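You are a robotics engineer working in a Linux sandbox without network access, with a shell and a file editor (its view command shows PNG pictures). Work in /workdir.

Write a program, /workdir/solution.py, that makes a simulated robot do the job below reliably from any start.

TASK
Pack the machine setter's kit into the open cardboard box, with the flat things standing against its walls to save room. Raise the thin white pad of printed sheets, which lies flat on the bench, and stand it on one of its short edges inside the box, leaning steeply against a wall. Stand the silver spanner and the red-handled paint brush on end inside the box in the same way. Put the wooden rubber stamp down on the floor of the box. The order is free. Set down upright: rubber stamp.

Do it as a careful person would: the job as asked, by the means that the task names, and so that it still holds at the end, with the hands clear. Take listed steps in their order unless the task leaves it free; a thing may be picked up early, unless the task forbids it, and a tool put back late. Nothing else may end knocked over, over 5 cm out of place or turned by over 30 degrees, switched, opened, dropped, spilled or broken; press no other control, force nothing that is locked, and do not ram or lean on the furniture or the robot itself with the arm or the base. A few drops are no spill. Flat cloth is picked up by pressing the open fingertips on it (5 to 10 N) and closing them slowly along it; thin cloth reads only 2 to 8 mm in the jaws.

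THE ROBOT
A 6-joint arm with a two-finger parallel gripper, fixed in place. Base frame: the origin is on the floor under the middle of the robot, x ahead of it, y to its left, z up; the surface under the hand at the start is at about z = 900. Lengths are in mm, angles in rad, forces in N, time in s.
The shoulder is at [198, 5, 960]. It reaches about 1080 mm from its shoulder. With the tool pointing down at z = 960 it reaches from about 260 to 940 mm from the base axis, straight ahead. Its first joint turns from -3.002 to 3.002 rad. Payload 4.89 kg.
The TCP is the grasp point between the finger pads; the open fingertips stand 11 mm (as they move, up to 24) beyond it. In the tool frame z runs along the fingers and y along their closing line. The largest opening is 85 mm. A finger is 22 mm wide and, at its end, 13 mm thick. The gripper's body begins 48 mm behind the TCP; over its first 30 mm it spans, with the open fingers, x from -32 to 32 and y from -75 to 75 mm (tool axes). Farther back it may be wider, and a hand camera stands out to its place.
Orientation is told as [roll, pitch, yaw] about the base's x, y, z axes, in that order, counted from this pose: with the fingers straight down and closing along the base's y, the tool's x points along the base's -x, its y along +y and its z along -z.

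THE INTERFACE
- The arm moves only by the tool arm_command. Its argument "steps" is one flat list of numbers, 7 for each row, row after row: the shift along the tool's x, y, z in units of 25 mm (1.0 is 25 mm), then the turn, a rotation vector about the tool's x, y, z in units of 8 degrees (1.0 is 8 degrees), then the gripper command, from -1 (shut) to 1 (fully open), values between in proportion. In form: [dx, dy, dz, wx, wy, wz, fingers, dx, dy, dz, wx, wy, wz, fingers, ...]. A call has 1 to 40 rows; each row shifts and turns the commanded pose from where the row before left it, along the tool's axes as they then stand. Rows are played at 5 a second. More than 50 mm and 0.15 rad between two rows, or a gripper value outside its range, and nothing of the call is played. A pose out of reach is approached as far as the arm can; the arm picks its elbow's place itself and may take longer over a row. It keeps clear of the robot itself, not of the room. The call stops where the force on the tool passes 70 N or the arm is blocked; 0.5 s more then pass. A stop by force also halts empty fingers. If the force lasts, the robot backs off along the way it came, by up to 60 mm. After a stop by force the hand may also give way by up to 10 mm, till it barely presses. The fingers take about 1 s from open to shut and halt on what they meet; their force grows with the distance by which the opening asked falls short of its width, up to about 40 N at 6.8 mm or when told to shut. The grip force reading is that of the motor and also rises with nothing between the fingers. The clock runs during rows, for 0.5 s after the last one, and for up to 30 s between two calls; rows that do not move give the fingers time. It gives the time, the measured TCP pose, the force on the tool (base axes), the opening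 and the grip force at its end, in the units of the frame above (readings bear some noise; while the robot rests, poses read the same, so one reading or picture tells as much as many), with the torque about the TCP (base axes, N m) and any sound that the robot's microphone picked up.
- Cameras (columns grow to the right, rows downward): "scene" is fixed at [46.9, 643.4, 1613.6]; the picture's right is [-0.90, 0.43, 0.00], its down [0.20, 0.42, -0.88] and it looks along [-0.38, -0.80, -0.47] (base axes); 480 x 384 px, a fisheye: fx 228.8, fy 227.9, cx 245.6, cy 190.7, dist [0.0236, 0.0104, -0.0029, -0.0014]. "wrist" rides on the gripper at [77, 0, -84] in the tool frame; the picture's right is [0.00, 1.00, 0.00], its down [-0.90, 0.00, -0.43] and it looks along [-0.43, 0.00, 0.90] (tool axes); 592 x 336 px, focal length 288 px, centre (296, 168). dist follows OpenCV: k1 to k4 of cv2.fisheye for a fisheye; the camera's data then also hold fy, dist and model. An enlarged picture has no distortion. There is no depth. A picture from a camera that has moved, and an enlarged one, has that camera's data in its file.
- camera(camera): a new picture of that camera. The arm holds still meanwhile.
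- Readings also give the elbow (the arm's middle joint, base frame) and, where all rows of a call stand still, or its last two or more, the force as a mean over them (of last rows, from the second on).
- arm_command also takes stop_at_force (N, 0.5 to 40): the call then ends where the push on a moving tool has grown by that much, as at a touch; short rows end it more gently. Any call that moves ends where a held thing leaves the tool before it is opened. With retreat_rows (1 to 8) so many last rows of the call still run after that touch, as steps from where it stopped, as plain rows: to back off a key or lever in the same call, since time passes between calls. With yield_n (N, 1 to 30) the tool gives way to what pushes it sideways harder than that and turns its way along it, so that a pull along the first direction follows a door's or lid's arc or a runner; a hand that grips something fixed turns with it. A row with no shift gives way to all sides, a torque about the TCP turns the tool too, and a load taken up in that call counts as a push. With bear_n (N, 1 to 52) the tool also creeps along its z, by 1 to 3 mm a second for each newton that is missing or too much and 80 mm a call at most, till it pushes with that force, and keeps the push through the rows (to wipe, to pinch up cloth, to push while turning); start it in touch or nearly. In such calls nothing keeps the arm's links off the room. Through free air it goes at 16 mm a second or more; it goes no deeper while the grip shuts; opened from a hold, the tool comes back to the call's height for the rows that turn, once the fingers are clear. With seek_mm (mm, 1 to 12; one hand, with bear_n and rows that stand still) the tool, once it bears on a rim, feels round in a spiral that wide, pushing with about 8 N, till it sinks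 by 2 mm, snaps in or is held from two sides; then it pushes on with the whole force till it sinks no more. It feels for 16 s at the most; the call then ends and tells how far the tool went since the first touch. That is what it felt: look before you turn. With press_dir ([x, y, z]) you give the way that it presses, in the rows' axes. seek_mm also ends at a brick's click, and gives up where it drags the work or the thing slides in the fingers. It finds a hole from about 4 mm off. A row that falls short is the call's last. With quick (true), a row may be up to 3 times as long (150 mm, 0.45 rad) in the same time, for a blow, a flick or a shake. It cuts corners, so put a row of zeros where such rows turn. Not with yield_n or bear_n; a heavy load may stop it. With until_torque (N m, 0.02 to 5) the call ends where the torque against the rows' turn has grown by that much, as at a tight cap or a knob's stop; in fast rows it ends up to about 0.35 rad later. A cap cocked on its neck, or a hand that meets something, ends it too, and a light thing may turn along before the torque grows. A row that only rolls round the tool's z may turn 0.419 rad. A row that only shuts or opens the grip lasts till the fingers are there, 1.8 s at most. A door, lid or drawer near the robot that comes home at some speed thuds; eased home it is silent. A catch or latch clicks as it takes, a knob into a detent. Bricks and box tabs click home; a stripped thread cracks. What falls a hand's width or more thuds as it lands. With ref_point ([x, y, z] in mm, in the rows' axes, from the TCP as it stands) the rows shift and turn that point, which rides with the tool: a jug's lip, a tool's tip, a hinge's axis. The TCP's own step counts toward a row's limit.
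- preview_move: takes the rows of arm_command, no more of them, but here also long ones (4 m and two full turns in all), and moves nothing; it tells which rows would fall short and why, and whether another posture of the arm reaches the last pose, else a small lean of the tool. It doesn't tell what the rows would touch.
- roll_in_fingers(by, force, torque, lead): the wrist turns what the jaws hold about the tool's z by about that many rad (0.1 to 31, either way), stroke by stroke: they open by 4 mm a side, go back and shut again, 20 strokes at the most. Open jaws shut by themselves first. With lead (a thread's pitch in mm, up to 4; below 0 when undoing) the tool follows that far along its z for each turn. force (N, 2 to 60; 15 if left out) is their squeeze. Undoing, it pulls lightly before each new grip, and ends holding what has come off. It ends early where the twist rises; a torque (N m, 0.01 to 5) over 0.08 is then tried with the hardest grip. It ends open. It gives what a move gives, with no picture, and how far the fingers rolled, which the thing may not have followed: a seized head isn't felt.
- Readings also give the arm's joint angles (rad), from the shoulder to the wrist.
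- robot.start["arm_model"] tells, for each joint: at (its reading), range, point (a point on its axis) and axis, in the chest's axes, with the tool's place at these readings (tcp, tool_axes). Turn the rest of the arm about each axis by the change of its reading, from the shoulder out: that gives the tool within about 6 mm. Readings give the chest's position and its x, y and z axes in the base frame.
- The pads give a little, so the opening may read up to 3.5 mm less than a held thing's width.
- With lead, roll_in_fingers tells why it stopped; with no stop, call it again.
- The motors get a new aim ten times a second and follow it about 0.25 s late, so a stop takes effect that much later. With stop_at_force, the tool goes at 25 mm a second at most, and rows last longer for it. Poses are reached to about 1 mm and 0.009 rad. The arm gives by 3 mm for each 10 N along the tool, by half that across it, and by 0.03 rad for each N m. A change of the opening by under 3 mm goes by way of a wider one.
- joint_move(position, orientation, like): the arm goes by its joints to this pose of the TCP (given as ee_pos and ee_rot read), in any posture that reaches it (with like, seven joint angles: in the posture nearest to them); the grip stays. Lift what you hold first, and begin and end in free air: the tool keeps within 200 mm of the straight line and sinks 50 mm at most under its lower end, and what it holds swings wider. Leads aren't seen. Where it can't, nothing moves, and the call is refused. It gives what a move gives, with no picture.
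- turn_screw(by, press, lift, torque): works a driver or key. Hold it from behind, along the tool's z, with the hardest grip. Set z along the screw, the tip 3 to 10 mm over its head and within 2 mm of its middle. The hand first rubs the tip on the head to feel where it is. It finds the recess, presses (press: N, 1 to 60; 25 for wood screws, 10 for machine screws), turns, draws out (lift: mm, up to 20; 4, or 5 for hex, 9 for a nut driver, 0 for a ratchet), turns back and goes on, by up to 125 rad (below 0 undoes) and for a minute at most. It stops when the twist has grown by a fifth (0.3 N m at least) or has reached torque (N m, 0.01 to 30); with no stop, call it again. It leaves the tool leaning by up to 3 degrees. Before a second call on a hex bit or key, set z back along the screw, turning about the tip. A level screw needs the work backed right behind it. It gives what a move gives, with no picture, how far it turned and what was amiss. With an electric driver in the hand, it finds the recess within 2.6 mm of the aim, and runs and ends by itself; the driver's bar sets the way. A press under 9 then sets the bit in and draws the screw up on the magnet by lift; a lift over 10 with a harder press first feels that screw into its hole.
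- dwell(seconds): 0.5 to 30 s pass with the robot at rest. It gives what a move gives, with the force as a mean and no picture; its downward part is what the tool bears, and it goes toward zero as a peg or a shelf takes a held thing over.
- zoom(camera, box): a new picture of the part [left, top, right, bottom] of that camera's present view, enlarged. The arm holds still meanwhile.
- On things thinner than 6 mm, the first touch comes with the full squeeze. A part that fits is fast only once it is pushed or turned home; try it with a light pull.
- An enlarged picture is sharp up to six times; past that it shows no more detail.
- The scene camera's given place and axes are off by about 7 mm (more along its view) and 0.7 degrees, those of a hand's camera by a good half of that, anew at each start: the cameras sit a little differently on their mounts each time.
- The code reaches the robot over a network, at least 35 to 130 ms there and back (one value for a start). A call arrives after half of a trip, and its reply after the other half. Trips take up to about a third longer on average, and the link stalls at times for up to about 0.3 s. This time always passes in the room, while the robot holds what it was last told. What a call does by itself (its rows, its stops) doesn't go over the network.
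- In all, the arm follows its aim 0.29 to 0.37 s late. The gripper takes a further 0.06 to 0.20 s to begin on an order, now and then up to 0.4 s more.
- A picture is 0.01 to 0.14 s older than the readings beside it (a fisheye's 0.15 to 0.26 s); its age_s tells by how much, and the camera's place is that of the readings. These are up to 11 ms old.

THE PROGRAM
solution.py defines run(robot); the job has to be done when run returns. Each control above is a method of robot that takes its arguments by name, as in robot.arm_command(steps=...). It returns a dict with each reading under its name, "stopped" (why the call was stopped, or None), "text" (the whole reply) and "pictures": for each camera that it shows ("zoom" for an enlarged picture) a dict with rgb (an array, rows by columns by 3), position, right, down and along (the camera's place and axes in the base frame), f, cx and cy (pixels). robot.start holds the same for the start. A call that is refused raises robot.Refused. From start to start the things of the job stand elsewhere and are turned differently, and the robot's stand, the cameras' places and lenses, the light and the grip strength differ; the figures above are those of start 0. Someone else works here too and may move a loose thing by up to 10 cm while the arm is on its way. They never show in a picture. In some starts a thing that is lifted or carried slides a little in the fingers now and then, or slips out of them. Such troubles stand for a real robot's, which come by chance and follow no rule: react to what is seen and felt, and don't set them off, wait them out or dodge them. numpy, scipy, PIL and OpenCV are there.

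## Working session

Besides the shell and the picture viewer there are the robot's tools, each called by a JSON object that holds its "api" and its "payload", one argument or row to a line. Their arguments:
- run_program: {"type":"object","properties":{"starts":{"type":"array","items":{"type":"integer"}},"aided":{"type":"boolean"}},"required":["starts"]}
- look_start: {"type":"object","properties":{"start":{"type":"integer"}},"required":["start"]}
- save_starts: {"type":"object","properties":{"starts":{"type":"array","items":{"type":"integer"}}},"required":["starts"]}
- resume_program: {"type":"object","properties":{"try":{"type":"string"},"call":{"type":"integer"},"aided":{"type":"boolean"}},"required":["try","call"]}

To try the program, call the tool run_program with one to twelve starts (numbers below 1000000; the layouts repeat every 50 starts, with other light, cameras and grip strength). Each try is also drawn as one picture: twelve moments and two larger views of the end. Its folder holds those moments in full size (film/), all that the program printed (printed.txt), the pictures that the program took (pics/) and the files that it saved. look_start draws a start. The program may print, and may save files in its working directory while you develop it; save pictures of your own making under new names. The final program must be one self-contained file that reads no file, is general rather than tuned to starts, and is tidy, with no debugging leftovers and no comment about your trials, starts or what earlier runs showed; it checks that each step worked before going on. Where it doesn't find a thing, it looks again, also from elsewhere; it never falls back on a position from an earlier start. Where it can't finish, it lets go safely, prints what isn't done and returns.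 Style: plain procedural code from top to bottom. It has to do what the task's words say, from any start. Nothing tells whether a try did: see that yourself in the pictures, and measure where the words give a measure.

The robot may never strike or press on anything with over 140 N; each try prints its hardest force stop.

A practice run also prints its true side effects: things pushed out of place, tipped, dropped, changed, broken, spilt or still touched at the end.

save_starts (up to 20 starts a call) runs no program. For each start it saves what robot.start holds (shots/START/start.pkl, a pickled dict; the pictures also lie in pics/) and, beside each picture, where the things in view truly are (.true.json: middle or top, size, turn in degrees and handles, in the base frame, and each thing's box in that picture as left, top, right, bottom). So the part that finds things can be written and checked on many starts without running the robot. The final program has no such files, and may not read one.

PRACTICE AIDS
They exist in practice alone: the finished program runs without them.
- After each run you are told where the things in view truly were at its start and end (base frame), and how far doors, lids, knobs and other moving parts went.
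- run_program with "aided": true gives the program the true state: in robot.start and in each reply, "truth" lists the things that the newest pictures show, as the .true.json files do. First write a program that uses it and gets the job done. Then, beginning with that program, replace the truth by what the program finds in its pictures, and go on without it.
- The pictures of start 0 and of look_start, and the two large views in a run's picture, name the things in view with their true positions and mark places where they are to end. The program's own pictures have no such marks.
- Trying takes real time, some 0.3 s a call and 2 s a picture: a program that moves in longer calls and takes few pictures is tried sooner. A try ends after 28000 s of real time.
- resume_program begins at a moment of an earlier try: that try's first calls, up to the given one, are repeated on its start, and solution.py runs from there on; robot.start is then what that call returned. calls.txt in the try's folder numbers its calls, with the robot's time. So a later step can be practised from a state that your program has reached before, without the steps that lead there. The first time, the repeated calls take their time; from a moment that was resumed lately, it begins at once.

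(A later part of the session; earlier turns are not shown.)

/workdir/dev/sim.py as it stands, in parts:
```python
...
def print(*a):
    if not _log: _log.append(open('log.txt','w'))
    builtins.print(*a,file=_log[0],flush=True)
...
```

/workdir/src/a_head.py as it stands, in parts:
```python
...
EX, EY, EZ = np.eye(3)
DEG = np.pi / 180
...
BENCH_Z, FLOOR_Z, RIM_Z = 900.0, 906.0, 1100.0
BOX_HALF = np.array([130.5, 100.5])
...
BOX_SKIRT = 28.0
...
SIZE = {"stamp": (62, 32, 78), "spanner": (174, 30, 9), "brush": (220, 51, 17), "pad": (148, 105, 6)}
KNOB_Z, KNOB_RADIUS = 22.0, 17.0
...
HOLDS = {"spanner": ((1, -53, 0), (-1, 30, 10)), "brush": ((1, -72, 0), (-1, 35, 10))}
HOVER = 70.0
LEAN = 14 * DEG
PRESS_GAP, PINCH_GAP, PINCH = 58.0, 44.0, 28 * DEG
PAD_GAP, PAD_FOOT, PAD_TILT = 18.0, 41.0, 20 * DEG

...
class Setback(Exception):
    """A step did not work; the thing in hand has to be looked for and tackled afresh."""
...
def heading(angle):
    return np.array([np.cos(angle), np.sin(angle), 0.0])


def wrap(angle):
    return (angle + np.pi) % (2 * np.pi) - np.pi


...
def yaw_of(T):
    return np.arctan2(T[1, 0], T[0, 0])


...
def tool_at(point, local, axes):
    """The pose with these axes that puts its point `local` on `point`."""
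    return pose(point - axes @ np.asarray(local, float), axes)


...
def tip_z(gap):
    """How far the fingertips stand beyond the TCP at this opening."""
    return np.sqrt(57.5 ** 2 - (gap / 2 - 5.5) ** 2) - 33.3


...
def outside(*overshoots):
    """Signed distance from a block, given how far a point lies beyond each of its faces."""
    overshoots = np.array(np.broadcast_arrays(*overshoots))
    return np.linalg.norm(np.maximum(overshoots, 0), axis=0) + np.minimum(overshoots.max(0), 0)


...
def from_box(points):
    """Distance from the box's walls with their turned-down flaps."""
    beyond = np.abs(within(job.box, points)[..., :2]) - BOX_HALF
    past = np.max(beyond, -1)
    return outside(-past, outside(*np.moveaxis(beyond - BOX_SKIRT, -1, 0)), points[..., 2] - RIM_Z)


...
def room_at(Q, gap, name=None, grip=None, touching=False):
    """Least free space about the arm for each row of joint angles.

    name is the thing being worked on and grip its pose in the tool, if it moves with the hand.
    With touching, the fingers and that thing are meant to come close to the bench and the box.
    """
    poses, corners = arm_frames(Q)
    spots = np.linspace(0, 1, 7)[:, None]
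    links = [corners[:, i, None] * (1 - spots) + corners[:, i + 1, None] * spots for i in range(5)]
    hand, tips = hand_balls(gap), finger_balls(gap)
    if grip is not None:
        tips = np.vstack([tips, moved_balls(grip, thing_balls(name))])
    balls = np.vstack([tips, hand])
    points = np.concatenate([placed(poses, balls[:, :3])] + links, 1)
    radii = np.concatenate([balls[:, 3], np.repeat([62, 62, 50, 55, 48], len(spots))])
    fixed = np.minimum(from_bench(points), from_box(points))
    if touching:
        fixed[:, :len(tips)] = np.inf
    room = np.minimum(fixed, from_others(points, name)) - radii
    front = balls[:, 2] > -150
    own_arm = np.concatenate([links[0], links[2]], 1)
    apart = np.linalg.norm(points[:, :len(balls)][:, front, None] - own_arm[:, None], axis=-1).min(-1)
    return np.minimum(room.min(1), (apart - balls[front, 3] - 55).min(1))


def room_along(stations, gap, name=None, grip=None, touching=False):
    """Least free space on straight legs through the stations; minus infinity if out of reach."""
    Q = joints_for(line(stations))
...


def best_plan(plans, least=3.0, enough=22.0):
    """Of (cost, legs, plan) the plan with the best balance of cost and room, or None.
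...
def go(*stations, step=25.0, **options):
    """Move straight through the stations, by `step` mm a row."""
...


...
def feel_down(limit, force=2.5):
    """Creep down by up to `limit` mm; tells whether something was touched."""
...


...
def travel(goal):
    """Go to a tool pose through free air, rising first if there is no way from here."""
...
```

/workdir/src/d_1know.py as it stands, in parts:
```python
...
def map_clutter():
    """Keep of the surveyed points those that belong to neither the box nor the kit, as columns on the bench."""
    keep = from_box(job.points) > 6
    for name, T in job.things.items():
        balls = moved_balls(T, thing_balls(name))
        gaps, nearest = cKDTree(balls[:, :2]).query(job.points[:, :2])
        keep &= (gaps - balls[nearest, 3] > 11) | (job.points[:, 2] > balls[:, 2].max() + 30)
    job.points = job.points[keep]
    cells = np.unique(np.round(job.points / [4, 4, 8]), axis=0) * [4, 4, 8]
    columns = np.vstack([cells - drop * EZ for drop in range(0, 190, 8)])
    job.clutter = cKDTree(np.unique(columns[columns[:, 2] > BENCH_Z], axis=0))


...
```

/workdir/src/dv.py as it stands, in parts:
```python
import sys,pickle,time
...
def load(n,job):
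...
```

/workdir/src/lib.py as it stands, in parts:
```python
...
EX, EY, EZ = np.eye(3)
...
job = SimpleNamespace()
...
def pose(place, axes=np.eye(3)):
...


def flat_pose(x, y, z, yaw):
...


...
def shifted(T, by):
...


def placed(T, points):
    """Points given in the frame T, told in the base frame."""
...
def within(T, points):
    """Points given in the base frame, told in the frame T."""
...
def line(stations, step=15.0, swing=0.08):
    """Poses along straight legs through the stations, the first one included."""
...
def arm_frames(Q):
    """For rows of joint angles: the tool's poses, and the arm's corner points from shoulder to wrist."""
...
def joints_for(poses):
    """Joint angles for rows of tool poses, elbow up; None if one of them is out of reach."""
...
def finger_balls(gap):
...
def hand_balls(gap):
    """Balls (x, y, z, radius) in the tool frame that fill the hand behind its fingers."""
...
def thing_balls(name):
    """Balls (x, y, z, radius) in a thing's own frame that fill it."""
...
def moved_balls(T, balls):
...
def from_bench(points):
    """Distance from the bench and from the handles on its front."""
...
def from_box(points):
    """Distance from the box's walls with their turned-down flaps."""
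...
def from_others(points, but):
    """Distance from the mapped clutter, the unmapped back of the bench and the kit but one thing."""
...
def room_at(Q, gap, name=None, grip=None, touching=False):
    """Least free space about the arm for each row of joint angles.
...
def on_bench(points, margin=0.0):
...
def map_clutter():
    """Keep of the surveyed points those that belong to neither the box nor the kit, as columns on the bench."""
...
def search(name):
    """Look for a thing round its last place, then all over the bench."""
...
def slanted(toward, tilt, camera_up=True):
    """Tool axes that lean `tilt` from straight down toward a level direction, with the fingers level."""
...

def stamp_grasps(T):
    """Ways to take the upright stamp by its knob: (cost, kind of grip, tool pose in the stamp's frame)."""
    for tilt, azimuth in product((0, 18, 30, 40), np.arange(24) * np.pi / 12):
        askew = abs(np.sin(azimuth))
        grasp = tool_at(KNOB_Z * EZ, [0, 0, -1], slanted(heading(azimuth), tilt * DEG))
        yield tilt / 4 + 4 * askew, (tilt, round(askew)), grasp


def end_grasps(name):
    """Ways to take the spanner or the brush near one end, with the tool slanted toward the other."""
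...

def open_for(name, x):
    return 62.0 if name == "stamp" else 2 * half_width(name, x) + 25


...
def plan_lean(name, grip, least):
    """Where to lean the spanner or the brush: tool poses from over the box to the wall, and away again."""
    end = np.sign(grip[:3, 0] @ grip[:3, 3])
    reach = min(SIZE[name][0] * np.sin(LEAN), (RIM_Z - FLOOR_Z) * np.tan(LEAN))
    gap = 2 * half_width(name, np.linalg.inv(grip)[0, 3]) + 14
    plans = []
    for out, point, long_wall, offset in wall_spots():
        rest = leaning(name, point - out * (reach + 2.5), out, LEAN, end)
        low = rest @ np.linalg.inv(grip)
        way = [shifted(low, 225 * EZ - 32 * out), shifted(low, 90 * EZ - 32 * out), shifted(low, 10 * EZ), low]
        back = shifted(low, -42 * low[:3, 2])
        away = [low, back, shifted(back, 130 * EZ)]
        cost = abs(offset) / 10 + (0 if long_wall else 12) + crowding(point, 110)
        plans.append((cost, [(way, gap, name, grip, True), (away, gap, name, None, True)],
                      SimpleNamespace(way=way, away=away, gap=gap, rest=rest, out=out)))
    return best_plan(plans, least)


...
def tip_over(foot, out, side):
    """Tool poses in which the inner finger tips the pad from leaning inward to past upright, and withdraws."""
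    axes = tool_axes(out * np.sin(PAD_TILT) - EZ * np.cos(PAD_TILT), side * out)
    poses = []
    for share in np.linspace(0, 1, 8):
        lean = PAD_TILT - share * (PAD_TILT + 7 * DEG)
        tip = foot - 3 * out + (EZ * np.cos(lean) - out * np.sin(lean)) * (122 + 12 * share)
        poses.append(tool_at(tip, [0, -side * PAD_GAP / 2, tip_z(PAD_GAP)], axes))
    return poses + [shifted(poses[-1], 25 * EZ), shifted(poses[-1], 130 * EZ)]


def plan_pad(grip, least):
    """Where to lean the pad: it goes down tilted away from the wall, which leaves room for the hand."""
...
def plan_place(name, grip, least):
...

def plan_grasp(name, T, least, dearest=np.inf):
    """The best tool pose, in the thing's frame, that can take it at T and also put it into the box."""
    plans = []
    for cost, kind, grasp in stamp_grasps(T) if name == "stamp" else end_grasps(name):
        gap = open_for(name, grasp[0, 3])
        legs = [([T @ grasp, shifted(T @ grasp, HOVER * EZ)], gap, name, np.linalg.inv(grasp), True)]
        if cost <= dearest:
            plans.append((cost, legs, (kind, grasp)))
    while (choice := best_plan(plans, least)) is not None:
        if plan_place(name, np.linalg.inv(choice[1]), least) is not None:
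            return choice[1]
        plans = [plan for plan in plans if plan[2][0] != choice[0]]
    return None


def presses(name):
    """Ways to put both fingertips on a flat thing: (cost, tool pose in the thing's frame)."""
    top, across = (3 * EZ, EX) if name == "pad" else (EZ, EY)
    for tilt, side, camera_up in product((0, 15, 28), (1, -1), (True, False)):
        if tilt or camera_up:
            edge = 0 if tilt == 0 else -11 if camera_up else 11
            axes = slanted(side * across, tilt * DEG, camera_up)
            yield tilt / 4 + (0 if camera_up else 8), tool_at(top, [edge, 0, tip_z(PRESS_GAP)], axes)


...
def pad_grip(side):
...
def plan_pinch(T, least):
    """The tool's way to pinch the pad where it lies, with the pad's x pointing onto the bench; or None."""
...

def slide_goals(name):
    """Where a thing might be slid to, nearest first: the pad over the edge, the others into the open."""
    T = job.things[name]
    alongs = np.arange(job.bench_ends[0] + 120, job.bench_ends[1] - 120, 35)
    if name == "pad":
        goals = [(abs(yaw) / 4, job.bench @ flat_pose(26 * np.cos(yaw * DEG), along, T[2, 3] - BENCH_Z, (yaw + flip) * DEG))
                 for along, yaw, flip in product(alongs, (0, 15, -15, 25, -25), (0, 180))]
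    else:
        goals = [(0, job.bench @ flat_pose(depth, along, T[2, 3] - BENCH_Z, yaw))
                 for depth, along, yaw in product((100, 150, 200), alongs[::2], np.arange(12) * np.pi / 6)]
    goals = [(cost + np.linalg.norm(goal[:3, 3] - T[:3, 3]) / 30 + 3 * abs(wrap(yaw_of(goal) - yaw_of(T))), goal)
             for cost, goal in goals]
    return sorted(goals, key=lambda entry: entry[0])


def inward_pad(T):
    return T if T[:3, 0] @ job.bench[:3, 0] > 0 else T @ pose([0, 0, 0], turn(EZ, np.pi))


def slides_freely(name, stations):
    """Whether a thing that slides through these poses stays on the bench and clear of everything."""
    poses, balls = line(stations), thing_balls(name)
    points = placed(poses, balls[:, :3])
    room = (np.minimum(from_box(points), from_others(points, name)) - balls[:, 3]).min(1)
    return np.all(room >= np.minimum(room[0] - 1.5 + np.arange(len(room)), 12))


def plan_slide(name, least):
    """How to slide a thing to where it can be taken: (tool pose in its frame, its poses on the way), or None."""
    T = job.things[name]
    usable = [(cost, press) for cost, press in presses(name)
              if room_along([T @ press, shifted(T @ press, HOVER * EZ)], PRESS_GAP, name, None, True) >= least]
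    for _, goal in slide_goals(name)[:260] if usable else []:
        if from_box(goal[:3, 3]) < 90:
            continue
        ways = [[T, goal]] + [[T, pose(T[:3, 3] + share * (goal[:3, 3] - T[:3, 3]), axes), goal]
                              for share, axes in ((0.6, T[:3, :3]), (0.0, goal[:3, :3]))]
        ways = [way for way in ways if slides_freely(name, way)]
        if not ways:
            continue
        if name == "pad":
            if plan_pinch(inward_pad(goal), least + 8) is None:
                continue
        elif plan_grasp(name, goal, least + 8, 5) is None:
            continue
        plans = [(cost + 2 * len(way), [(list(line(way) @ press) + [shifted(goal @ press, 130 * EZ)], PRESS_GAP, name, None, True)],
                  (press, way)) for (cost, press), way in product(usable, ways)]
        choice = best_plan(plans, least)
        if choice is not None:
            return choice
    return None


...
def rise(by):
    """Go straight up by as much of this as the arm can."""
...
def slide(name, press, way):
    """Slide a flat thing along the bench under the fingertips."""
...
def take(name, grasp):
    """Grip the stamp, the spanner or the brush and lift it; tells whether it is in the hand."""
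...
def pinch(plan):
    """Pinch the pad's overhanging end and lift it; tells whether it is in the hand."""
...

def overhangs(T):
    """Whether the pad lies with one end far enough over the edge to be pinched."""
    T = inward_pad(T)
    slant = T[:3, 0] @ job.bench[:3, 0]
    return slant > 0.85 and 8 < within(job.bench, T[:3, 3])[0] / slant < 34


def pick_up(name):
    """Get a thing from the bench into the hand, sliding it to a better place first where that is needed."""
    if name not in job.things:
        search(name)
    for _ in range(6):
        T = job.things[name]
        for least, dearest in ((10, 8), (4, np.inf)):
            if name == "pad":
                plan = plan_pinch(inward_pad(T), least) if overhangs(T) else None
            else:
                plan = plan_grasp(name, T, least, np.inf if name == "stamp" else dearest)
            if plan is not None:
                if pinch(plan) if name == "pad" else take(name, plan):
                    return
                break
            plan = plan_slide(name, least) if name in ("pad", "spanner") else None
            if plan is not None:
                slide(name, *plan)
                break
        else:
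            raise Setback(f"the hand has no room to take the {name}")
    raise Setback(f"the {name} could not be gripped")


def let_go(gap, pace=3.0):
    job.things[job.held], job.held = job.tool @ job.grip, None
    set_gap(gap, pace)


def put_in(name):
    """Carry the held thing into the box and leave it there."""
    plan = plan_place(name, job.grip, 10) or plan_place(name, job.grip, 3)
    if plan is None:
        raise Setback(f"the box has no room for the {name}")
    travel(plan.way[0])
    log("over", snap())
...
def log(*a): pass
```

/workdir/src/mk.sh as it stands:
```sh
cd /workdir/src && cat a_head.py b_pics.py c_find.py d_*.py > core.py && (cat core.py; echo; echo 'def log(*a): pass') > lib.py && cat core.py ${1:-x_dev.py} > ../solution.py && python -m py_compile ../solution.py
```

```bash
cd /workdir && cat >> src/dv.py <<'EOF'
def why(stations,gap,name=None,grip=None,touching=False):
    import lib as L
    Q=L.joints_for(L.line(stations))
    if Q is None: return 'unreachable'
    poses,corners=L.arm_frames(Q); spots=np.linspace(0,1,7)[:,None]
    links=[corners[:,i,None]*(1-spots)+corners[:,i+1,None]*spots for i in range(5)]
    hand,tips=L.hand_balls(gap),L.finger_balls(gap)
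    if grip is not None: tips=np.vstack([tips,L.moved_balls(grip,L.thing_balls(name))])
    balls=np.vstack([tips,hand]); points=np.concatenate([L.placed(poses,balls[:,:3])]+links,1)
    radii=np.concatenate([balls[:,3],np.repeat([62,62,50,55,48],7)])
    out=[]
    for k,f in (('bench',L.from_bench(points)),('box',L.from_box(points)),('other',L.from_others(points,name))):
        f=f-radii
        if touching and k!='other': f[:,:len(tips)]=np.inf
        i,j=np.unravel_index(f.argmin(),f.shape)
        out.append((f[i,j],f"{k} {f[i,j]:.0f} row {i}/{len(Q)} {balls[j].round() if j<len(balls) else 'link%d'%((j-len(balls))//7)} at {L.within(L.job.bench,points[i,j]).round()}"))
    return min(out)[1]+f' total {L.room_at(Q,gap,name,grip,touching).min():.0f}'
def setup(n):
    import lib as L; job=L.job
    views,pts,tr=load(n,job)
    t=tr.get('floor') or tr['box']; c=t.get('centre',t.get('top')); job.box=L.flat_pose(c[0],c[1],900,np.radians(t['yaw']))
    job.things={k:L.flat_pose(*tr[k]['centre'],np.radians(tr[k]['yaw'])) for k in L.SIZE}; job.packed=[]
    points=pts[(pts[:,2]>910)&L.on_bench(pts,-12)]; job.points=points[L.cKDTree(points).query(points,14)[0][:,-1]<9]
    job.points=job.points[(L.from_box(job.points)>25)&(np.abs(L.within(job.box,job.points)[:,:2])>L.BOX_HALF).any(1)]
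    L.map_clutter()
    return views,tr
EOF
cat > src/t8.py <<'EOF'
from dv import *
import lib
from lib import *
def spy(plans,least=3,enough=22,top=8):
    for cost,legs,plan in sorted(plans,key=lambda e:e[0])[:top]:
        print('  ',round(cost,1),[why(*l) for l in legs])
setup('5'); job.things['stamp']=job.box@pose([0,0,45]); job.packed=['stamp']
real=lib.best_plan; lib.best_plan=spy
print('pad'); plan_pad(pad_grip(1),3)
for name in('spanner','brush'):
    g=next(end_grasps(name))[2]; print(name); lib.best_plan=lambda p,l:spy(p,top=3); plan_lean(name,np.linalg.inv(g),3)
for n in('23','28'):
    setup(n); print(n,'brush')
    for c,k,g in end_grasps('brush'):
        T=job.things['brush']
        if k[1]==40: print('  ',k,why([T@g,shifted(T@g,70*EZ)],open_for('brush',g[0,3]),'brush',np.linalg.inv(g),True))
for n in('17','9'):
    setup(n); print(n,'stamp',within(job.bench,job.things['stamp'][:3,3]))
    for c,k,g in stamp_grasps(None):
        T=job.things['stamp']; w=why([T@g,shifted(T@g,70*EZ)],62,'stamp',np.linalg.inv(g),True)
        if w!='unreachable': print('  ',k,w)
EOF
python src/t8.py
```

```text
pad
   0.0 ['box 19 row 16/17 [ 82.   0. -97.  22.] at [ 147. -156.  237.] total 19', 'box -3 row 7/18 [  0.  29. -26.  12.] at [  15. -104.  199.] total -3']
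   0.0 ['box 19 row 16/17 [ 82.   0. -97.  22.] at [107.   3. 237.] total 19', 'box -3 row 7/18 [  0. -29. -26.  12.] at [  15. -104.  199.] total -3']
   0.0 ['box 19 row 16/17 [ 82.   0. -97.  22.] at [118.   6. 237.] total 19', 'box -3 row 7/18 [  0.  29. -26.  12.] at [250. -46. 199.] total -3']
   0.0 ['box 19 row 16/17 [ 82.   0. -97.  22.] at [ 158. -153.  237.] total 19', 'box -3 row 7/18 [  0. -29. -26.  12.] at [250. -46. 199.] total -3']
   1.2 ['box 15 row 16/17 [ 82.   0. -97.  22.] at [ 150. -168.  237.] total 15', 'box -3 row 7/18 [  0.  29. -26.  12.] at [  18. -116.  199.] total -3']
   1.2 ['box 26 row 16/17 [ 82.   0. -97.  22.] at [110.  -9. 237.] total 26', 'box -3 row 7/18 [  0. -29. -26.  12.] at [  18. -116.  199.] total -3']
   1.2 ['box 26 row 16/17 [ 82.   0. -97.  22.] at [ 144. -144.  237.] total 26', 'box -3 row 7/18 [  0.  29. -26.  12.] at [ 12. -93. 199.] total -3']
   1.2 ['box 15 row 16/17 [ 82.   0. -97.  22.] at [104.  15. 237.] total 15', 'box -3 row 7/18 [  0. -29. -26.  12.] at [ 12. -93. 199.] total -3']
spanner
   0.0 ['other 11 row 12/18 [ 96.   6. 106.   4.] at [ 146. -104.   75.] total 11', 'box 5 row 3/13 [ 82.   0. -97.  22.] at [113.   3. 218.] total 5']
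   0.0 ['other 11 row 12/18 [ 96.  -6. 106.   4.] at [131. -43.  75.] total 11', 'box 5 row 3/13 [ 82.   0. -97.  22.] at [ 152. -153.  218.] total 5']
   1.5 ['other 12 row 12/18 [ 96.  -6. 106.   4.] at [ 149. -103.   75.] total 12', 'box 5 row 3/13 [ 82.   0. -97.  22.] at [128.   7. 218.] total 5']
brush
   0.0 ['other 1 row 12/18 [127.   6. 126.   8.] at [143. -95.  80.] total 1', 'box 31 row 0/13 [  0.  26. -32.  19.] at [ 171. -121.  218.] total 31']
   0.0 ['other 1 row 12/18 [127.  -6. 126.   8.] at [133. -52.  80.] total 1', 'box 31 row 0/13 [  0.  26. -32.  19.] at [ 95. -29. 218.] total 31']
   1.5 ['other 0 row 12/18 [127. -17. 126.   8.] at [136. -97.  80.] total 0', 'box 31 row 0/13 [  0. -26. -32.  19.] at [ 135. -130.  218.] total 31']
23 brush
   (1, 40, True) box -63 row 0/6 link3 at [106. 135. 192.] total -63
   (1, 40, False) box -63 row 0/6 link3 at [106. 135. 192.] total -63
   (-1, 40, True) other -6 row 2/6 [ 8.  0. 20.  8.] at [234. 411.  36.] total -6
   (-1, 40, False) other -6 row 2/6 [-8.  0. 20.  8.] at [234. 411.  36.] total -6
28 brush
   (1, 40, True) other 2 row 0/6 [ 4. 33. 13.  7.] at [136. 498.  15.] total 2
   (1, 40, False) other 2 row 0/6 [ -4. -33.  13.   7.] at [136. 498.  15.] total 2
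   (-1, 40, True) box -53 row 0/6 link3 at [112. 101. 202.] total -53
   (-1, 40, False) box -53 row 0/6 link3 at [112. 101. 202.] total -53
17 stamp [ 434.11505348 -590.50651565   39.        ]
   (30, 1) box -76 row 5/6 link0 at [-11. -43. 183.] total -76
   (30, 1) box -58 row 0/6 link0 at [-21. -43. 204.] total -58
   (30, 1) box -44 row 0/6 link0 at [-33. -57. 215.] total -44
   (30, 0) box -45 row 0/6 link0 at [-35. -68. 212.] total -45
   (30, 0) box -50 row 0/6 link0 at [-35. -80. 202.] total -50
   (40, 1) box -63 row 0/6 link0 at [-15. -30. 199.] total -63
   (40, 1) box -48 row 0/6 link0 at [-25. -35. 214.] total -48
   (40, 1) box -33 row 0/6 link0 at [-39. -54. 226.] total -33
   (40, 0) box -32 row 0/6 link0 at [-42. -67. 223.] total -32
   (40, 0) box -37 row 0/6 link0 at [-44. -81. 215.] total -37
   (40, 0) box -44 row 0/6 link0 at [-41. -96. 198.] total -44
9 stamp [ 484.74458591 -508.41904365   39.        ]
   (30, 1) other 6 row 4/6 [   0.    0. -220.   48.] at [ 386. -460.  307.] total 6
   (40, 0) other -6 row 5/6 link4 at [ 398. -380.  316.] total -6
   (40, 1) other 11 row 0/6 [  0. -63. -44.  13.] at [ 488. -440.   94.] total 11
   (40, 1) other 8 row 0/6 [  0. -63. -44.  13.] at [ 470. -441.   94.] total 8
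   (40, 1) other 10 row 0/6 [  0. -63. -44.  13.] at [ 453. -447.   94.] total 10
```

```bash
cd /workdir && python - <<'EOF'
s=open('src/a_head.py').read()
s=s.replace('''    past = np.max(beyond, -1)
    return outside(-past, outside(*np.moveaxis(beyond - BOX_SKIRT, -1, 0)), points[..., 2] - RIM_Z)
''','''    skirt = np.interp(points[..., 2:], [RIM_Z - 100, RIM_Z], [BOX_SKIRT, 8])
    return outside(-np.max(beyond, -1), outside(*np.moveaxis(beyond - skirt, -1, 0)), points[..., 2] - RIM_Z)
''')
s=s.replace("np.repeat([62, 62, 50, 55, 48], len(spots))","np.repeat([54, 60, 44, 48, 45], len(spots))")
s=s.replace("PAD_GAP, PAD_FOOT, PAD_TILT = 18.0, 41.0, 20 * DEG","PAD_GAP, PAD_FOOT, PAD_TILT = 15.0, 44.0, 20 * DEG")
s=s.replace('''HOVER = 70.0
''','''BALANCE = {"spanner": (0, -25, 25), "brush": (28, -70)}
HOVER = 70.0
''')
open('src/a_head.py','w').write(s)

s=open('src/d_2plan.py').read()
old=s[s.index("def stamp_grasps(T):"):s.index("def open_for(")]
s=s.replace(old,'''def side_grasp(name, at, end, tilt, camera_up):
    """The tool's pose in the frame of the spanner or the brush, its fingertips astride it on the bench."""
    corner = [-11 if camera_up else 11, 0, tip_z(open_for(name, at))]
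    return tool_at(np.array([at, 0, -SIZE[name][2] / 2]), corner, slanted(end * EX, tilt * DEG, camera_up))


def grasps(name, for_box):
    """Ways to grip a thing, to put it into the box or just to shift it: (cost, kind, tool pose in its frame)."""
    if name == "stamp":
        for tilt, azimuth in product((0, 18, 30) if for_box else (0, 20, 32, 42, 52, 62), np.arange(24) * np.pi / 12):
            askew = abs(np.sin(azimuth))
            grasp = tool_at(KNOB_Z * EZ, [0, 0, -1], slanted(heading(azimuth), tilt * DEG))
            yield tilt / 6 + 3 * askew, (tilt, round(askew)), grasp
    elif for_box:
        for (end, at, cost), tilt in product(HOLDS[name], (40, 33, 47)):
            yield cost + abs(tilt - 40) / 2, (end, tilt), side_grasp(name, at, end, tilt, True)
    else:
        for (rank, at), end, tilt in product(enumerate(BALANCE[name]), (1, -1), (0, 15, 30)):
            yield 5 * rank + tilt / 5, None, side_grasp(name, at + end * 11 * (tilt == 0) * -1, end, tilt, True)


''')
s=s.replace('''        way = [shifted(low, 225 * EZ - 32 * out), shifted(low, 90 * EZ - 32 * out), shifted(low, 10 * EZ), low]
        back = shifted(low, -42 * low[:3, 2])''','''        clear = -out * (14 if SIZE[name][0] < RIM_Z - FLOOR_Z else 5)
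        way = [shifted(low, 225 * EZ + clear), shifted(low, 20 * EZ + clear), shifted(low, 9 * EZ), low]
        back = shifted(low, -28 * low[:3, 2])''')
s=s.replace("(0 if long_wall else 12)","(0 if long_wall else 4)")
s=s.replace("lean = PAD_TILT - share * (PAD_TILT + 7 * DEG)","lean = PAD_TILT - share * (PAD_TILT + 5.5 * DEG)").replace("(122 + 12 * share)","(122 + 13 * share)")
old=s[s.index("def plan_grasp("):s.index("def presses(")]
s=s.replace(old,'''def plan_grasp(name, T, least, dearest=np.inf, for_box=True):
    """The best tool pose, in the thing's frame, that can take it at T and also put it where it is to go."""
    plans = []
    for cost, kind, grasp in grasps(name, for_box):
        gap = open_for(name, grasp[0, 3])
        legs = [([T @ grasp, shifted(T @ grasp, HOVER * EZ)], gap, name, np.linalg.inv(grasp), True)]
        if cost <= dearest:
            plans.append((cost, legs, (kind, grasp)))
    while (choice := best_plan(plans, least)) is not None:
        if not for_box or plan_place(name, np.linalg.inv(choice[1]), min(least, 7)) is not None:
            return choice[1]
        plans = [plan for plan in plans if plan[2][0] != choice[0]]
    return None


def plan_set_down(name, grip, choosy=True):
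    """Where on the bench to put a held thing, if choosy so that it can be taken well from there."""
    gap = open_for(name, np.linalg.inv(grip)[0, 3])
    for _, goal in open_places(name):
        low = goal @ np.linalg.inv(grip)
        way = [shifted(low, HOVER * EZ), low]
        if free_place(name, goal) and room_along(way, gap, name, grip, True) > 12:
            if not choosy or plan_grasp(name, goal, 16, 5) is not None:
                return SimpleNamespace(way=way, gap=gap, rest=goal)
    return None


''')
old=s[s.index("def slide_goals(name):"):s.index("def inward_pad(")]
s=s.replace(old,'''def open_places(name, on_edge=False):
    """Poses for a thing along the front of the bench or over its edge, nearest first, with their cost."""
    T, z = job.things[name], SIZE[name][2] / 2
    alongs = np.arange(job.bench_ends[0] + 120, job.bench_ends[1] - 120, 35)
    if on_edge:
        goals = [(abs(yaw) / 4, flat_pose(26 * np.cos(yaw * DEG), along, z, (yaw + flip) * DEG))
                 for along, yaw, flip in product(alongs, (0, 15, -15, 25, -25), (0, 180))]
    else:
        goals = [(cost, flat_pose(depth, along, z, yaw)) for (depth, cost), along, yaw
                 in product(((100, 3), (150, 0), (200, 0)), alongs[::2], np.arange(12) * np.pi / 6)]
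    goals = [(cost, job.bench @ goal) for cost, goal in goals]
    goals = [(cost + np.linalg.norm(goal[:3, 3] - T[:3, 3]) / 30 + 3 * abs(wrap(yaw_of(goal) - yaw_of(T))), goal)
             for cost, goal in goals if from_box(goal[:3, 3]) > 70 and np.all(np.abs(within(job.box, goal[:3, 3])[:2]) > 0)]
    return sorted(goals, key=lambda entry: entry[0])


def bench_room(name, poses):
    """For each of these poses of a thing, its distance from the box, the clutter and the rest of the kit."""
    balls = thing_balls(name)
    points = placed(poses, balls[:, :3])
    return (np.minimum(from_box(points), from_others(points, name)) - balls[:, 3]).min(-1)


def free_place(name, T):
    return bench_room(name, T[None])[0] > 25


''')
old=s[s.index("def slides_freely("):s.index("def plan_slide(")]
s=s.replace(old,'''def slides_freely(name, stations):
    room = bench_room(name, line(stations))
    return np.all(room >= np.minimum(room[0] - 1.5 + np.arange(len(room)), 12))


''')
s=s.replace('''    for _, goal in slide_goals(name)[:260] if usable else []:
        if from_box(goal[:3, 3]) < 90:
            continue
''','''    for _, goal in open_places(name, name == "pad")[:260] if usable else []:
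''')
s=s.replace("from_box(goal[:3, 3]) > 70 and np.all(np.abs(within(job.box, goal[:3, 3])[:2]) > 0)]","np.any(np.abs(within(job.box, goal[:3, 3])[:2]) > BOX_HALF + 90)]")
s+='''

def overhangs(T):
    """Whether the pad lies with one end far enough over the edge to be pinched."""
    slant = abs(T[:3, 0] @ job.bench[:3, 0])
    return slant > 0.85 and 8 < within(job.bench, T[:3, 3])[0] / slant < 34


def next_move(name):
    """What to do next with a thing on the bench: (kind of move, its plan), or None if the hand has no room."""
    T = job.things[name]
    for least, dearest in ((10, 8), (4, np.inf)):
        if name == "pad":
            if overhangs(T) and (plan := plan_pinch(inward_pad(T), least)) is not None:
                return "pinch", plan
        elif (grasp := plan_grasp(name, T, least, dearest)) is not None:
            return "take", grasp
        elif (grasp := plan_grasp(name, T, least, for_box=False)) is not None:
            if plan_set_down(name, np.linalg.inv(grasp)) is not None:
                return "shift", grasp
        if name in ("pad", "spanner") and (plan := plan_slide(name, least)) is not None:
            return "slide", plan
    return None
'''
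open('src/d_2plan.py','w').write(s)

s=open('src/d_3act.py').read()
old=s[s.index("def overhangs(T):"):s.index("def let_go(")]
s=s.replace(old,'''def pick_up(name):
    """Get a thing from the bench into the hand, moving it to a better place first where that is needed."""
    if name not in job.things:
        search(name)
    for _ in range(8):
        move = next_move(name)
        if move is None:
            raise Setback(f"the hand has no room to take the {name}")
        kind, plan = move
        log("move", name, kind)
        if kind == "slide":
            slide(name, *plan)
        elif pinch(plan) if kind == "pinch" else take(name, plan):
            if kind != "shift":
                return
            set_down(name)
    raise Setback(f"the {name} could not be gripped")


def set_down(name):
    """Put the held thing down on the bench."""
    plan = plan_set_down(name, job.grip) or plan_set_down(name, job.grip, False)
    if plan is None:
        raise Setback(f"the bench has no room for the {name}")
    travel(plan.way[0])
    go(shifted(plan.way[1], 8 * EZ), step=12)
    feel_down(14, 2.0)
    if name != "stamp":
        go(shifted(job.aim, 0.7 * EZ))
    let_go(plan.gap, 6)
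    job.things[name] = plan.rest
    rise(HOVER)


''')
open('src/d_3act.py','w').write(s)
EOF
sh src/mk.sh
cat > src/t7.py <<'EOF'
from dv import *
from lib import *
def d(T): return None if T is None else (round(T[0,3]), round(np.degrees(np.arccos(-T[2,2]))), 'up' if T[2,0]>=-1e-6 else 'down')
def b(w): return (*within(job.bench,w[:3,3])[:2].round().tolist(),round(np.degrees(wrap(yaw_of(w)-yaw_of(job.bench)))))
for n in sys.argv[1:]:
    setup(n)
    for name in ('stamp','brush','spanner','pad'):
        t0=time.time(); o=f'{n} {name} {b(job.things[name])} '
        for _ in range(3):
            m=next_move(name)
            if m is None: o+='NONE'; break
            k,p=m
            if k=='slide': job.things[name]=p[1][-1]; o+=f'slide {d(p[0])} {len(p[1])} {b(p[1][-1])} '
            elif k=='shift': job.things[name]=plan_set_down(name,np.linalg.inv(p)).rest; o+=f'shift {d(p)} {b(job.things[name])} '
            else:
                grip=p.grip if k=='pinch' else np.linalg.inv(p); o+=f'{k} {d(p) if k=="take" else ""} '
                q=plan_place(name,grip,7) or plan_place(name,grip,3)
                o+=f'place {"NONE" if q is None else within(job.box,q.rest[:3,3])[:2].round()}'
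                if q: job.things[name]=q.rest; job.packed.append(name)
                break
        print(o,round(time.time()-t0,1),flush=True)
EOF
python src/t7.py 9 27 20 23 43 12 17 5 0 28
```

```text
9 stamp (485.0, -508.0, 94) shift (0, 52, 'up') (200.0, -487.0, 90) take (0, 0, 'up') place [0. 0.] 0.5
9 brush (117.0, 573.0, -87) shift (28, 0, 'up') (150.0, 493.0, -60) take (-74, 33, 'up') place [98. -0.] 0.7
9 spanner (279.0, 581.0, 179) shift (-5, 15, 'up') (200.0, 563.0, 120) take (-59, 40, 'up') place [-0. 73.] 0.9
9 pad (192.0, 218.0, 39) slide (0, 0, 'up') 2 (26.0, 213.0, 0) pinch  place [ 15. -77.] 1.1
27 stamp (346.0, -286.0, 144) take (0, 0, 'up') place [0. 0.] 0.2
27 brush (155.0, 630.0, 112) take (-77, 40, 'up') place [98.  0.] 0.4
27 spanner (171.0, 904.0, -143) shift (2, 30, 'up') (150.0, 762.0, 150) take (-56, 33, 'up') place [-103.    0.] 1.4
27 pad (85.0, 307.0, 77) slide (0, 0, 'up') 2 (26.0, 342.0, 0) pinch  place [ 0. 77.] 1.6
20 stamp (211.0, -233.0, 91) take (0, 0, 'up') place [0. 0.] 0.3
20 brush (225.0, 565.0, -118) shift (28, 0, 'up') (200.0, 547.0, -60) take (-77, 40, 'up') place [98.  0.] 0.8
20 spanner (174.0, 836.0, 131) slide (0, 28, 'down') 2 (150.0, 827.0, 120) take (-59, 40, 'up') place [-103.    0.] 0.6
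20 pad (92.0, 331.0, -126) slide (0, 0, 'up') 2 (26.0, 337.0, -180) pinch  place [  0. -77.] 1.7
23 stamp (92.0, -569.0, -138) take (0, 0, 'up') place [0. 0.] 0.1
23 brush (231.0, 394.0, 83) NONE 0.2
23 spanner (71.0, 902.0, 112) take (-59, 40, 'up') place [103.   0.] 0.4
23 pad (98.0, 265.0, 98) slide (0, 0, 'up') 3 (26.0, 270.0, -180) pinch  place [-107.   -0.] 2.0
43 stamp (167.0, -438.0, -128) take (0, 0, 'up') place [0. 0.] 0.1
43 brush (281.0, 408.0, 90) take (-77, 40, 'up') place [-98.  -0.] 0.2
43 spanner (79.0, 504.0, -56) shift (0, 0, 'up') (150.0, 584.0, -60) take (-59, 40, 'up') place [ 0. 73.] 1.1
43 pad (195.0, 113.0, -160) slide (0, 0, 'up') 2 (26.0, 304.0, -180) pinch  place [ 42. -77.] 1.1
12 stamp (56.0, -607.0, -54) take (0, 0, 'up') place [0. 0.] 0.1
12 brush (259.0, 398.0, -160) shift (28, 0, 'up') (150.0, 374.0, -150) take (-77, 40, 'up') place [98. -0.] 0.7
12 spanner (125.0, 765.0, -63) shift (0, 0, 'up') (150.0, 724.0, -30) take (-59, 40, 'up') place [-103.   -0.] 0.7
12 pad (137.0, 181.0, 132) slide (0, 0, 'up') 2 (26.0, 269.0, 180) pinch  place [ 0. 77.] 1.0
17 stamp (434.0, -591.0, -173) NONE 0.5
17 brush (291.0, 473.0, 18) take (-77, 40, 'up') place [-0. 68.] 0.0
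17 spanner (129.0, 785.0, 122) take (-59, 40, 'up') place [103.  -0.] 0.1
17 pad (59.0, 349.0, 178) slide (0, 0, 'up') 2 (26.0, 347.0, -180) pinch  place [-107.    0.] 1.0
5 stamp (30.0, -635.0, 132) take (0, 0, 'up') place [0. 0.] 0.1
5 brush (264.0, 400.0, -44) take (-77, 40, 'up') place [98.  0.] 0.2
5 spanner (85.0, 782.0, 42) take (-59, 40, 'up') place [-103.    0.] 0.2
5 pad (63.0, 352.0, 12) slide (0, 0, 'up') 2 (26.0, 367.0, 0) pinch  place [ 0. 77.] 1.3
0 stamp (210.0, -357.0, -118) take (0, 0, 'up') place [0. 0.] 0.2
0 brush (108.0, 455.0, 173) take (-77, 40, 'up') place [-98.   0.] 0.4
0 spanner (117.0, 723.0, 171) shift (0, 0, 'up') (150.0, 705.0, 120) take (-59, 40, 'up') place [-0. 73.] 1.3
0 pad (74.0, 294.0, -109) slide (0, 0, 'up') 2 (26.0, 285.0, -180) pinch  place [107.  -0.] 1.5
28 stamp (396.0, -540.0, 22) take (0, 30, 'up') place [-20.   0.] 1.8
28 brush (176.0, 437.0, -84) shift (28, 0, 'up') (200.0, 405.0, -90) take (-77, 40, 'up') place [ 30. -68.] 0.6
28 spanner (93.0, 816.0, 173) shift (2, 30, 'up') (150.0, 615.0, 150) take (-59, 40, 'up') place [-103.    0.] 1.4
28 pad (44.0, 350.0, -90) slide (0, 0, 'up') 2 (26.0, 335.0, 0) pinch  place [107.  12.] 1.5
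```

```bash
cd /workdir && cat > src/t8.py <<'EOF'
from dv import *
import lib
from lib import *
setup('17'); T=job.things['stamp']; print(within(job.bench,job.box[:3,3]),np.degrees(yaw_of(job.box)-yaw_of(job.bench)))
for c,k,g in grasps('stamp',False):
    w=why([T@g,shifted(T@g,70*EZ)],62,'stamp',np.linalg.inv(g),True)
    if w!='unreachable': print('  ',k,round(np.degrees(np.arctan2(*((T@g)[:3,2]@job.bench[:3,:3])[1::-1]))),w)
EOF
python src/t8.py; python src/v1.py 17 23
```

```text
[ 135.05482139 -106.11000701    0.        ] 0.9945663601427973
   (32, 1) -83 box -55 row 5/6 link0 at [-13. -39. 191.] total -47
   (32, 1) -68 box -43 row 0/6 link0 at [-22. -41. 207.] total -35
   (32, 1) -38 box -27 row 0/6 link0 at [-35. -56. 218.] total -19
   (32, 0) -23 box -25 row 0/6 link0 at [-37. -67. 216.] total -17
   (32, 0) -8 box -28 row 0/6 link0 at [-37. -80. 206.] total -20
   (42, 1) -98 box -68 row 3/6 link0 at [ -3. -28. 174.] total -60
   (42, 1) -83 box -52 row 0/6 link0 at [-15. -28. 199.] total -44
   (42, 1) -68 box -37 row 0/6 link0 at [-25. -34. 215.] total -29
   (42, 1) -38 box -18 row 0/6 link0 at [-39. -54. 227.] total -10
   (42, 0) -23 box -16 row 0/6 link0 at [-43. -67. 224.] total -8
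   (42, 0) -8 box -18 row 0/6 link0 at [-45. -82. 216.] total -10
   (42, 0) 7 box -26 row 0/6 link0 at [ -11. -149.  235.] total -18
   (52, 1) -98 box -68 row 4/6 link0 at [ -3. -18. 180.] total -60
   (52, 1) -83 box -56 row 0/6 link0 at [-12. -23. 197.] total -48
   (52, 1) -68 box -40 row 0/6 link0 at [-23. -31. 213.] total -32
   (52, 1) -38 other -31 row 0/6 link3 at [ 211. -451.  132.] total -24
   (52, 0) -23 other -27 row 0/6 link3 at [ 221. -460.  136.] total -20
   (52, 0) -8 box -15 row 0/6 link0 at [-48. -89. 216.] total -7
   (52, 0) 7 box -22 row 0/6 link0 at [ -17. -156.  238.] total -14
   (52, 0) 22 box -53 row 5/6 link0 at [ -11. -177.  199.] total -45
   (62, 1) -98 box -64 row 5/6 link0 at [  0. -14. 173.] total -56
   (62, 1) -83 box -64 row 0/6 link0 at [ -6. -22. 184.] total -56
   (62, 1) -68 other -53 row 1/6 link3 at [ 256. -422.  102.] total -46
   (62, 0) -23 other -51 row 0/6 link3 at [ 209. -463.   90.] total -44
   (62, 0) -8 box -18 row 0/6 link0 at [ -17. -152.  241.] total -10
   (62, 0) 7 box -30 row 0/6 link0 at [ -20. -168.  227.] total -22
   (62, 0) 22 box -47 row 0/6 link0 at [ -17. -184.  200.] total -39
```

View /workdir/dev/v.png

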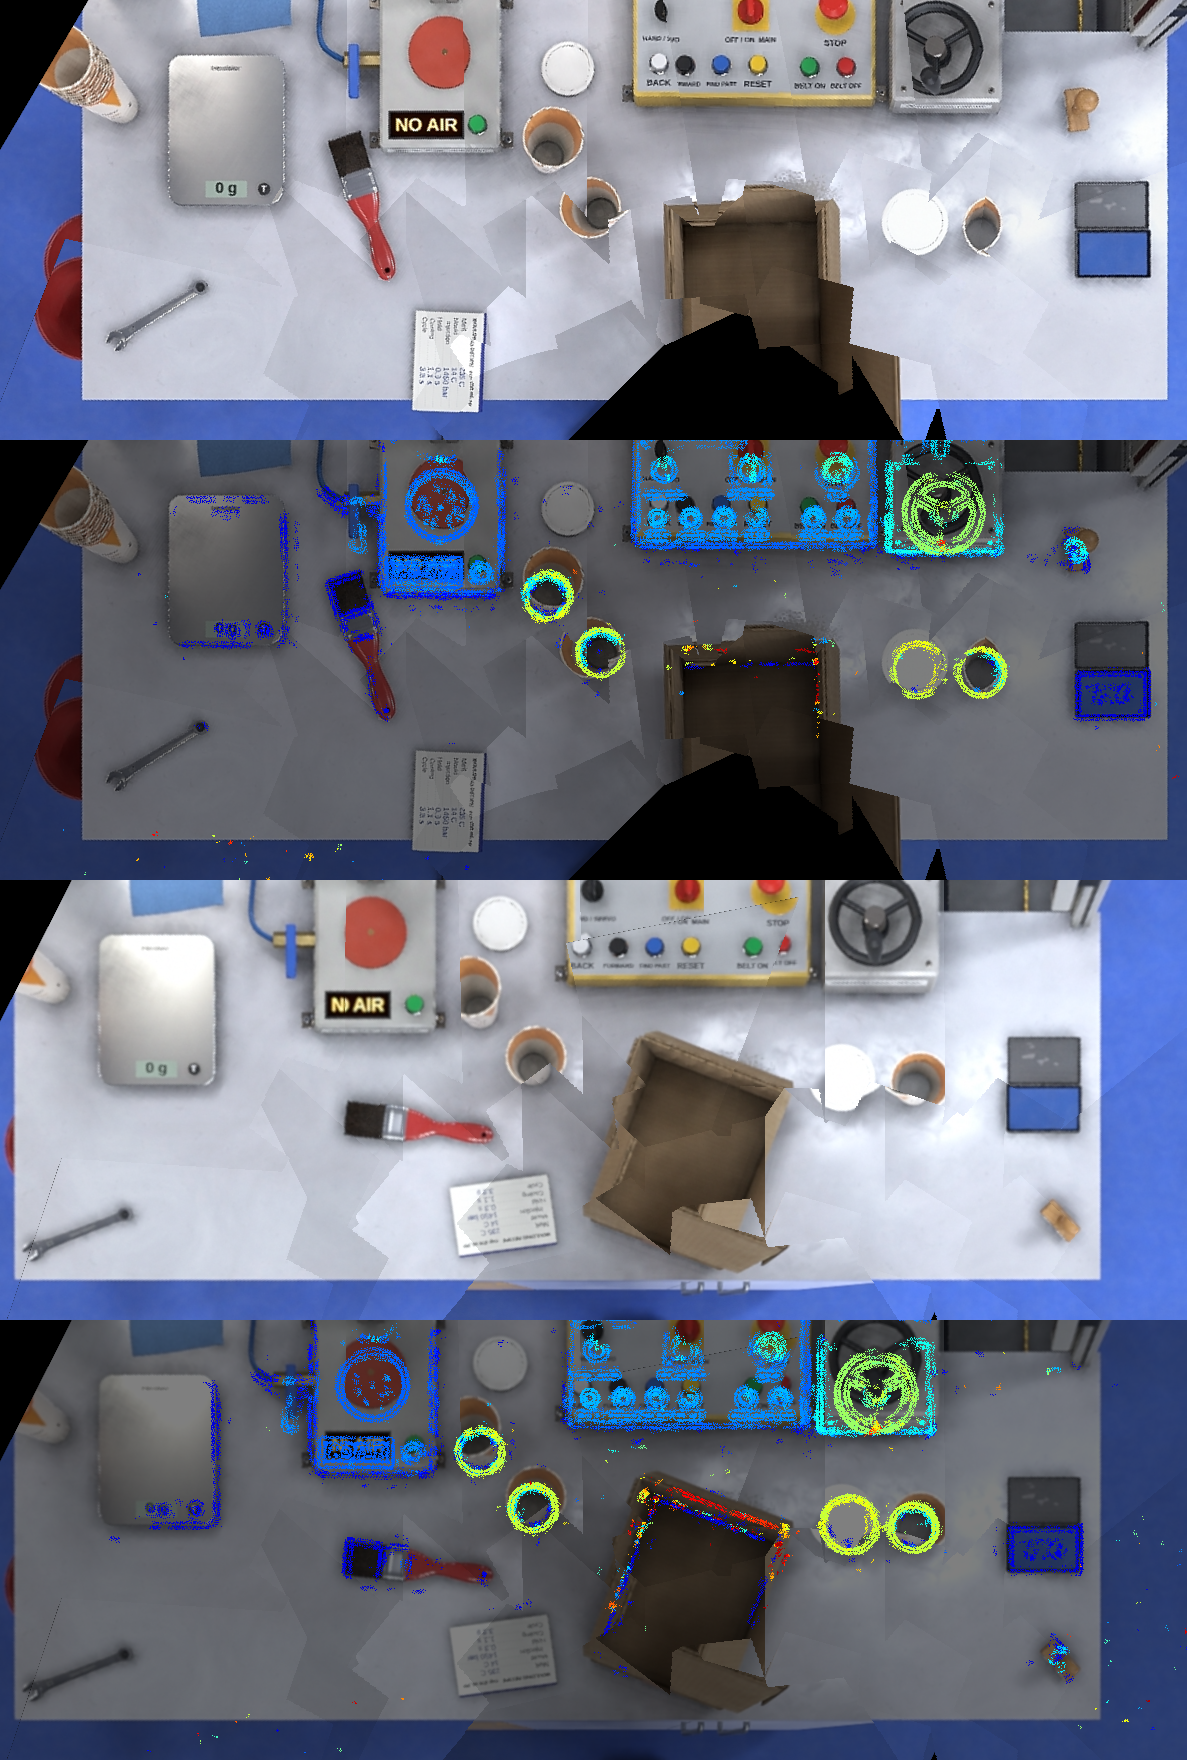

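```bash
cd /workdir && python - <<'EOF'
s=open('src/d_1know.py').read()
s=s.replace('''        keep &= (gaps - balls[nearest, 3] > 11) | (job.points[:, 2] > balls[:, 2].max() + 30)
''','''        keep &= gaps - balls[nearest, 3] > 11
''')
open('src/d_1know.py','w').write(s)
EOF
sh src/mk.sh
```

```text
(no output)
```

{"api": "run_program", "payload": {
  "starts": [5,0],
  "aided": true
}}

```text
start 5: the program ran to its end; ended at 284 s after 124 calls; force stops 0; side effects: none; picture: runs/014_start5/film.png
truly, at the start (base frame, mm): pad of moulding recipe sheets middle [393.0, 352.0, 903.0], turned 12.0 degrees; open cardboard box middle [460.0, -73.0, 1000.0], turned -166.0 degrees; spanner middle [415.0, 782.0, 904.0], turned 42.0 degrees; paint brush middle [594.0, 400.0, 908.0], turned -44.0 degrees; rubber stamp middle [360.0, -635.0, 939.0], turned 132.0 degrees; carton top [463.0, -75.0, 906.0], turned -166.0 degrees
truly, at the end (base frame, mm): pad of moulding recipe sheets middle [482.0, -153.0, 978.0], turned 104.0 degrees; open cardboard box middle [461.0, -75.0, 1000.0], turned -166.0 degrees; spanner middle [362.0, -102.0, 991.0], turned 9.0 degrees; paint brush middle [562.0, -53.0, 1014.0], turned -167.0 degrees; rubber stamp middle [465.0, -76.0, 945.0], turned 19.0 degrees
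truly, parts that move: blue find part key slides from 0 (shut) to 3 (open) mm: -0 at the start, -0 to -0 on the way, -0 at the end; black forward key slides from 0 (shut) to 3 (open) mm: -0 at the start, -0 to -0 on the way, -0 at the end; yellow reset key slides from 0 (shut) to 3 (open) mm: -0 at the start, -0 to -0 on the way, -0 at the end; white back key slides from 0 (shut) to 3 (open) mm: -0 at the start, -0 to -0 on the way, -0 at the end; tester ram slides from 0 (shut) to 58 (open) mm: 0 at the start, 0 to 0 on the way, 0 at the end; kitchen scale tare button slides from 0 (shut) to 2 (open) mm: -0 at the start, -0 to -0 on the way, -0 at the end; blue air valve turns from 0 (shut) to 90 (open) degrees: 0 at the start, 0 to 0 on the way, 0 at the end; green test key slides from 0 (shut) to 3 (open) mm: -0 at the start, -0 to -0 on the way, -0 at the end
{'pad': (74, [906.0, 1050.0]), 'spanner': (75, [905.0, 1076.0]), 'brush': (76, [905.0, 1123.0]), 'stamp': (0, [906.0, 984.0])}

start 0: the program ran to its end; ended at 326 s after 176 calls; force stops 0; side effects: none; picture: runs/014_start0/film.png
truly, at the start (base frame, mm): pad of moulding recipe sheets middle [565.0, -149.0, 903.0], turned -154.0 degrees; open cardboard box middle [399.0, -501.0, 1000.0], turned 125.0 degrees; paint brush middle [703.0, -59.0, 908.0], turned 128.0 degrees; rubber stamp middle [202.0, -706.0, 939.0], turned -163.0 degrees; carton top [398.0, -504.0, 906.0], turned 125.0 degrees; cup lid middle [351.0, -782.0, 1004.0], turned -130.0 degrees
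truly, at the end (base frame, mm): pad of moulding recipe sheets middle [331.0, -418.0, 978.0], turned 125.0 degrees; open cardboard box middle [399.0, -500.0, 1000.0], turned 125.0 degrees; spanner middle [337.0, -548.0, 991.0], turned 36.0 degrees; paint brush middle [456.0, -587.0, 1014.0], turned 127.0 degrees; rubber stamp middle [399.0, -505.0, 945.0], turned 127.0 degrees
truly, parts that move: tester ram slides from 0 (shut) to 58 (open) mm: 0 at the start, 0 to 0 on the way, 0 at the end; kitchen scale tare button slides from 0 (shut) to 2 (open) mm: -0 at the start, -0 to -0 on the way, -0 at the end; green test key slides from 0 (shut) to 3 (open) mm: -0 at the start, -0 to -0 on the way, -0 at the end; white back key slides from 0 (shut) to 3 (open) mm: -0 at the start, -0 to -0 on the way, -0 at the end; black forward key slides from 0 (shut) to 3 (open) mm: -0 at the start, -0 to -0 on the way, -0 at the end; green belt on key slides from 0 (shut) to 3 (open) mm: -0 at the start, -0 to -0 on the way, -0 at the end; yellow reset key slides from 0 (shut) to 3 (open) mm: -0 at the start, -0 to -0 on the way, -0 at the end; feed handwheel turns from 0 (shut) to 360 (open) degrees: -0 at the start, -0 to -0 on the way, -0 at the end
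 171.4 setback spanner the spanner slipped out of the fingers pic32 w=0.0 inhand [ 3.3 -2.7 34.4] model [-0.6 -0.7 20.6] tilt 1 z [898.0, 909.0]
{'pad': (106, [906.0, 1050.0]), 'brush': (76, [905.0, 1123.0]), 'stamp': (0, [906.0, 984.0]), 'spanner': (76, [906.0, 1076.0])}
```

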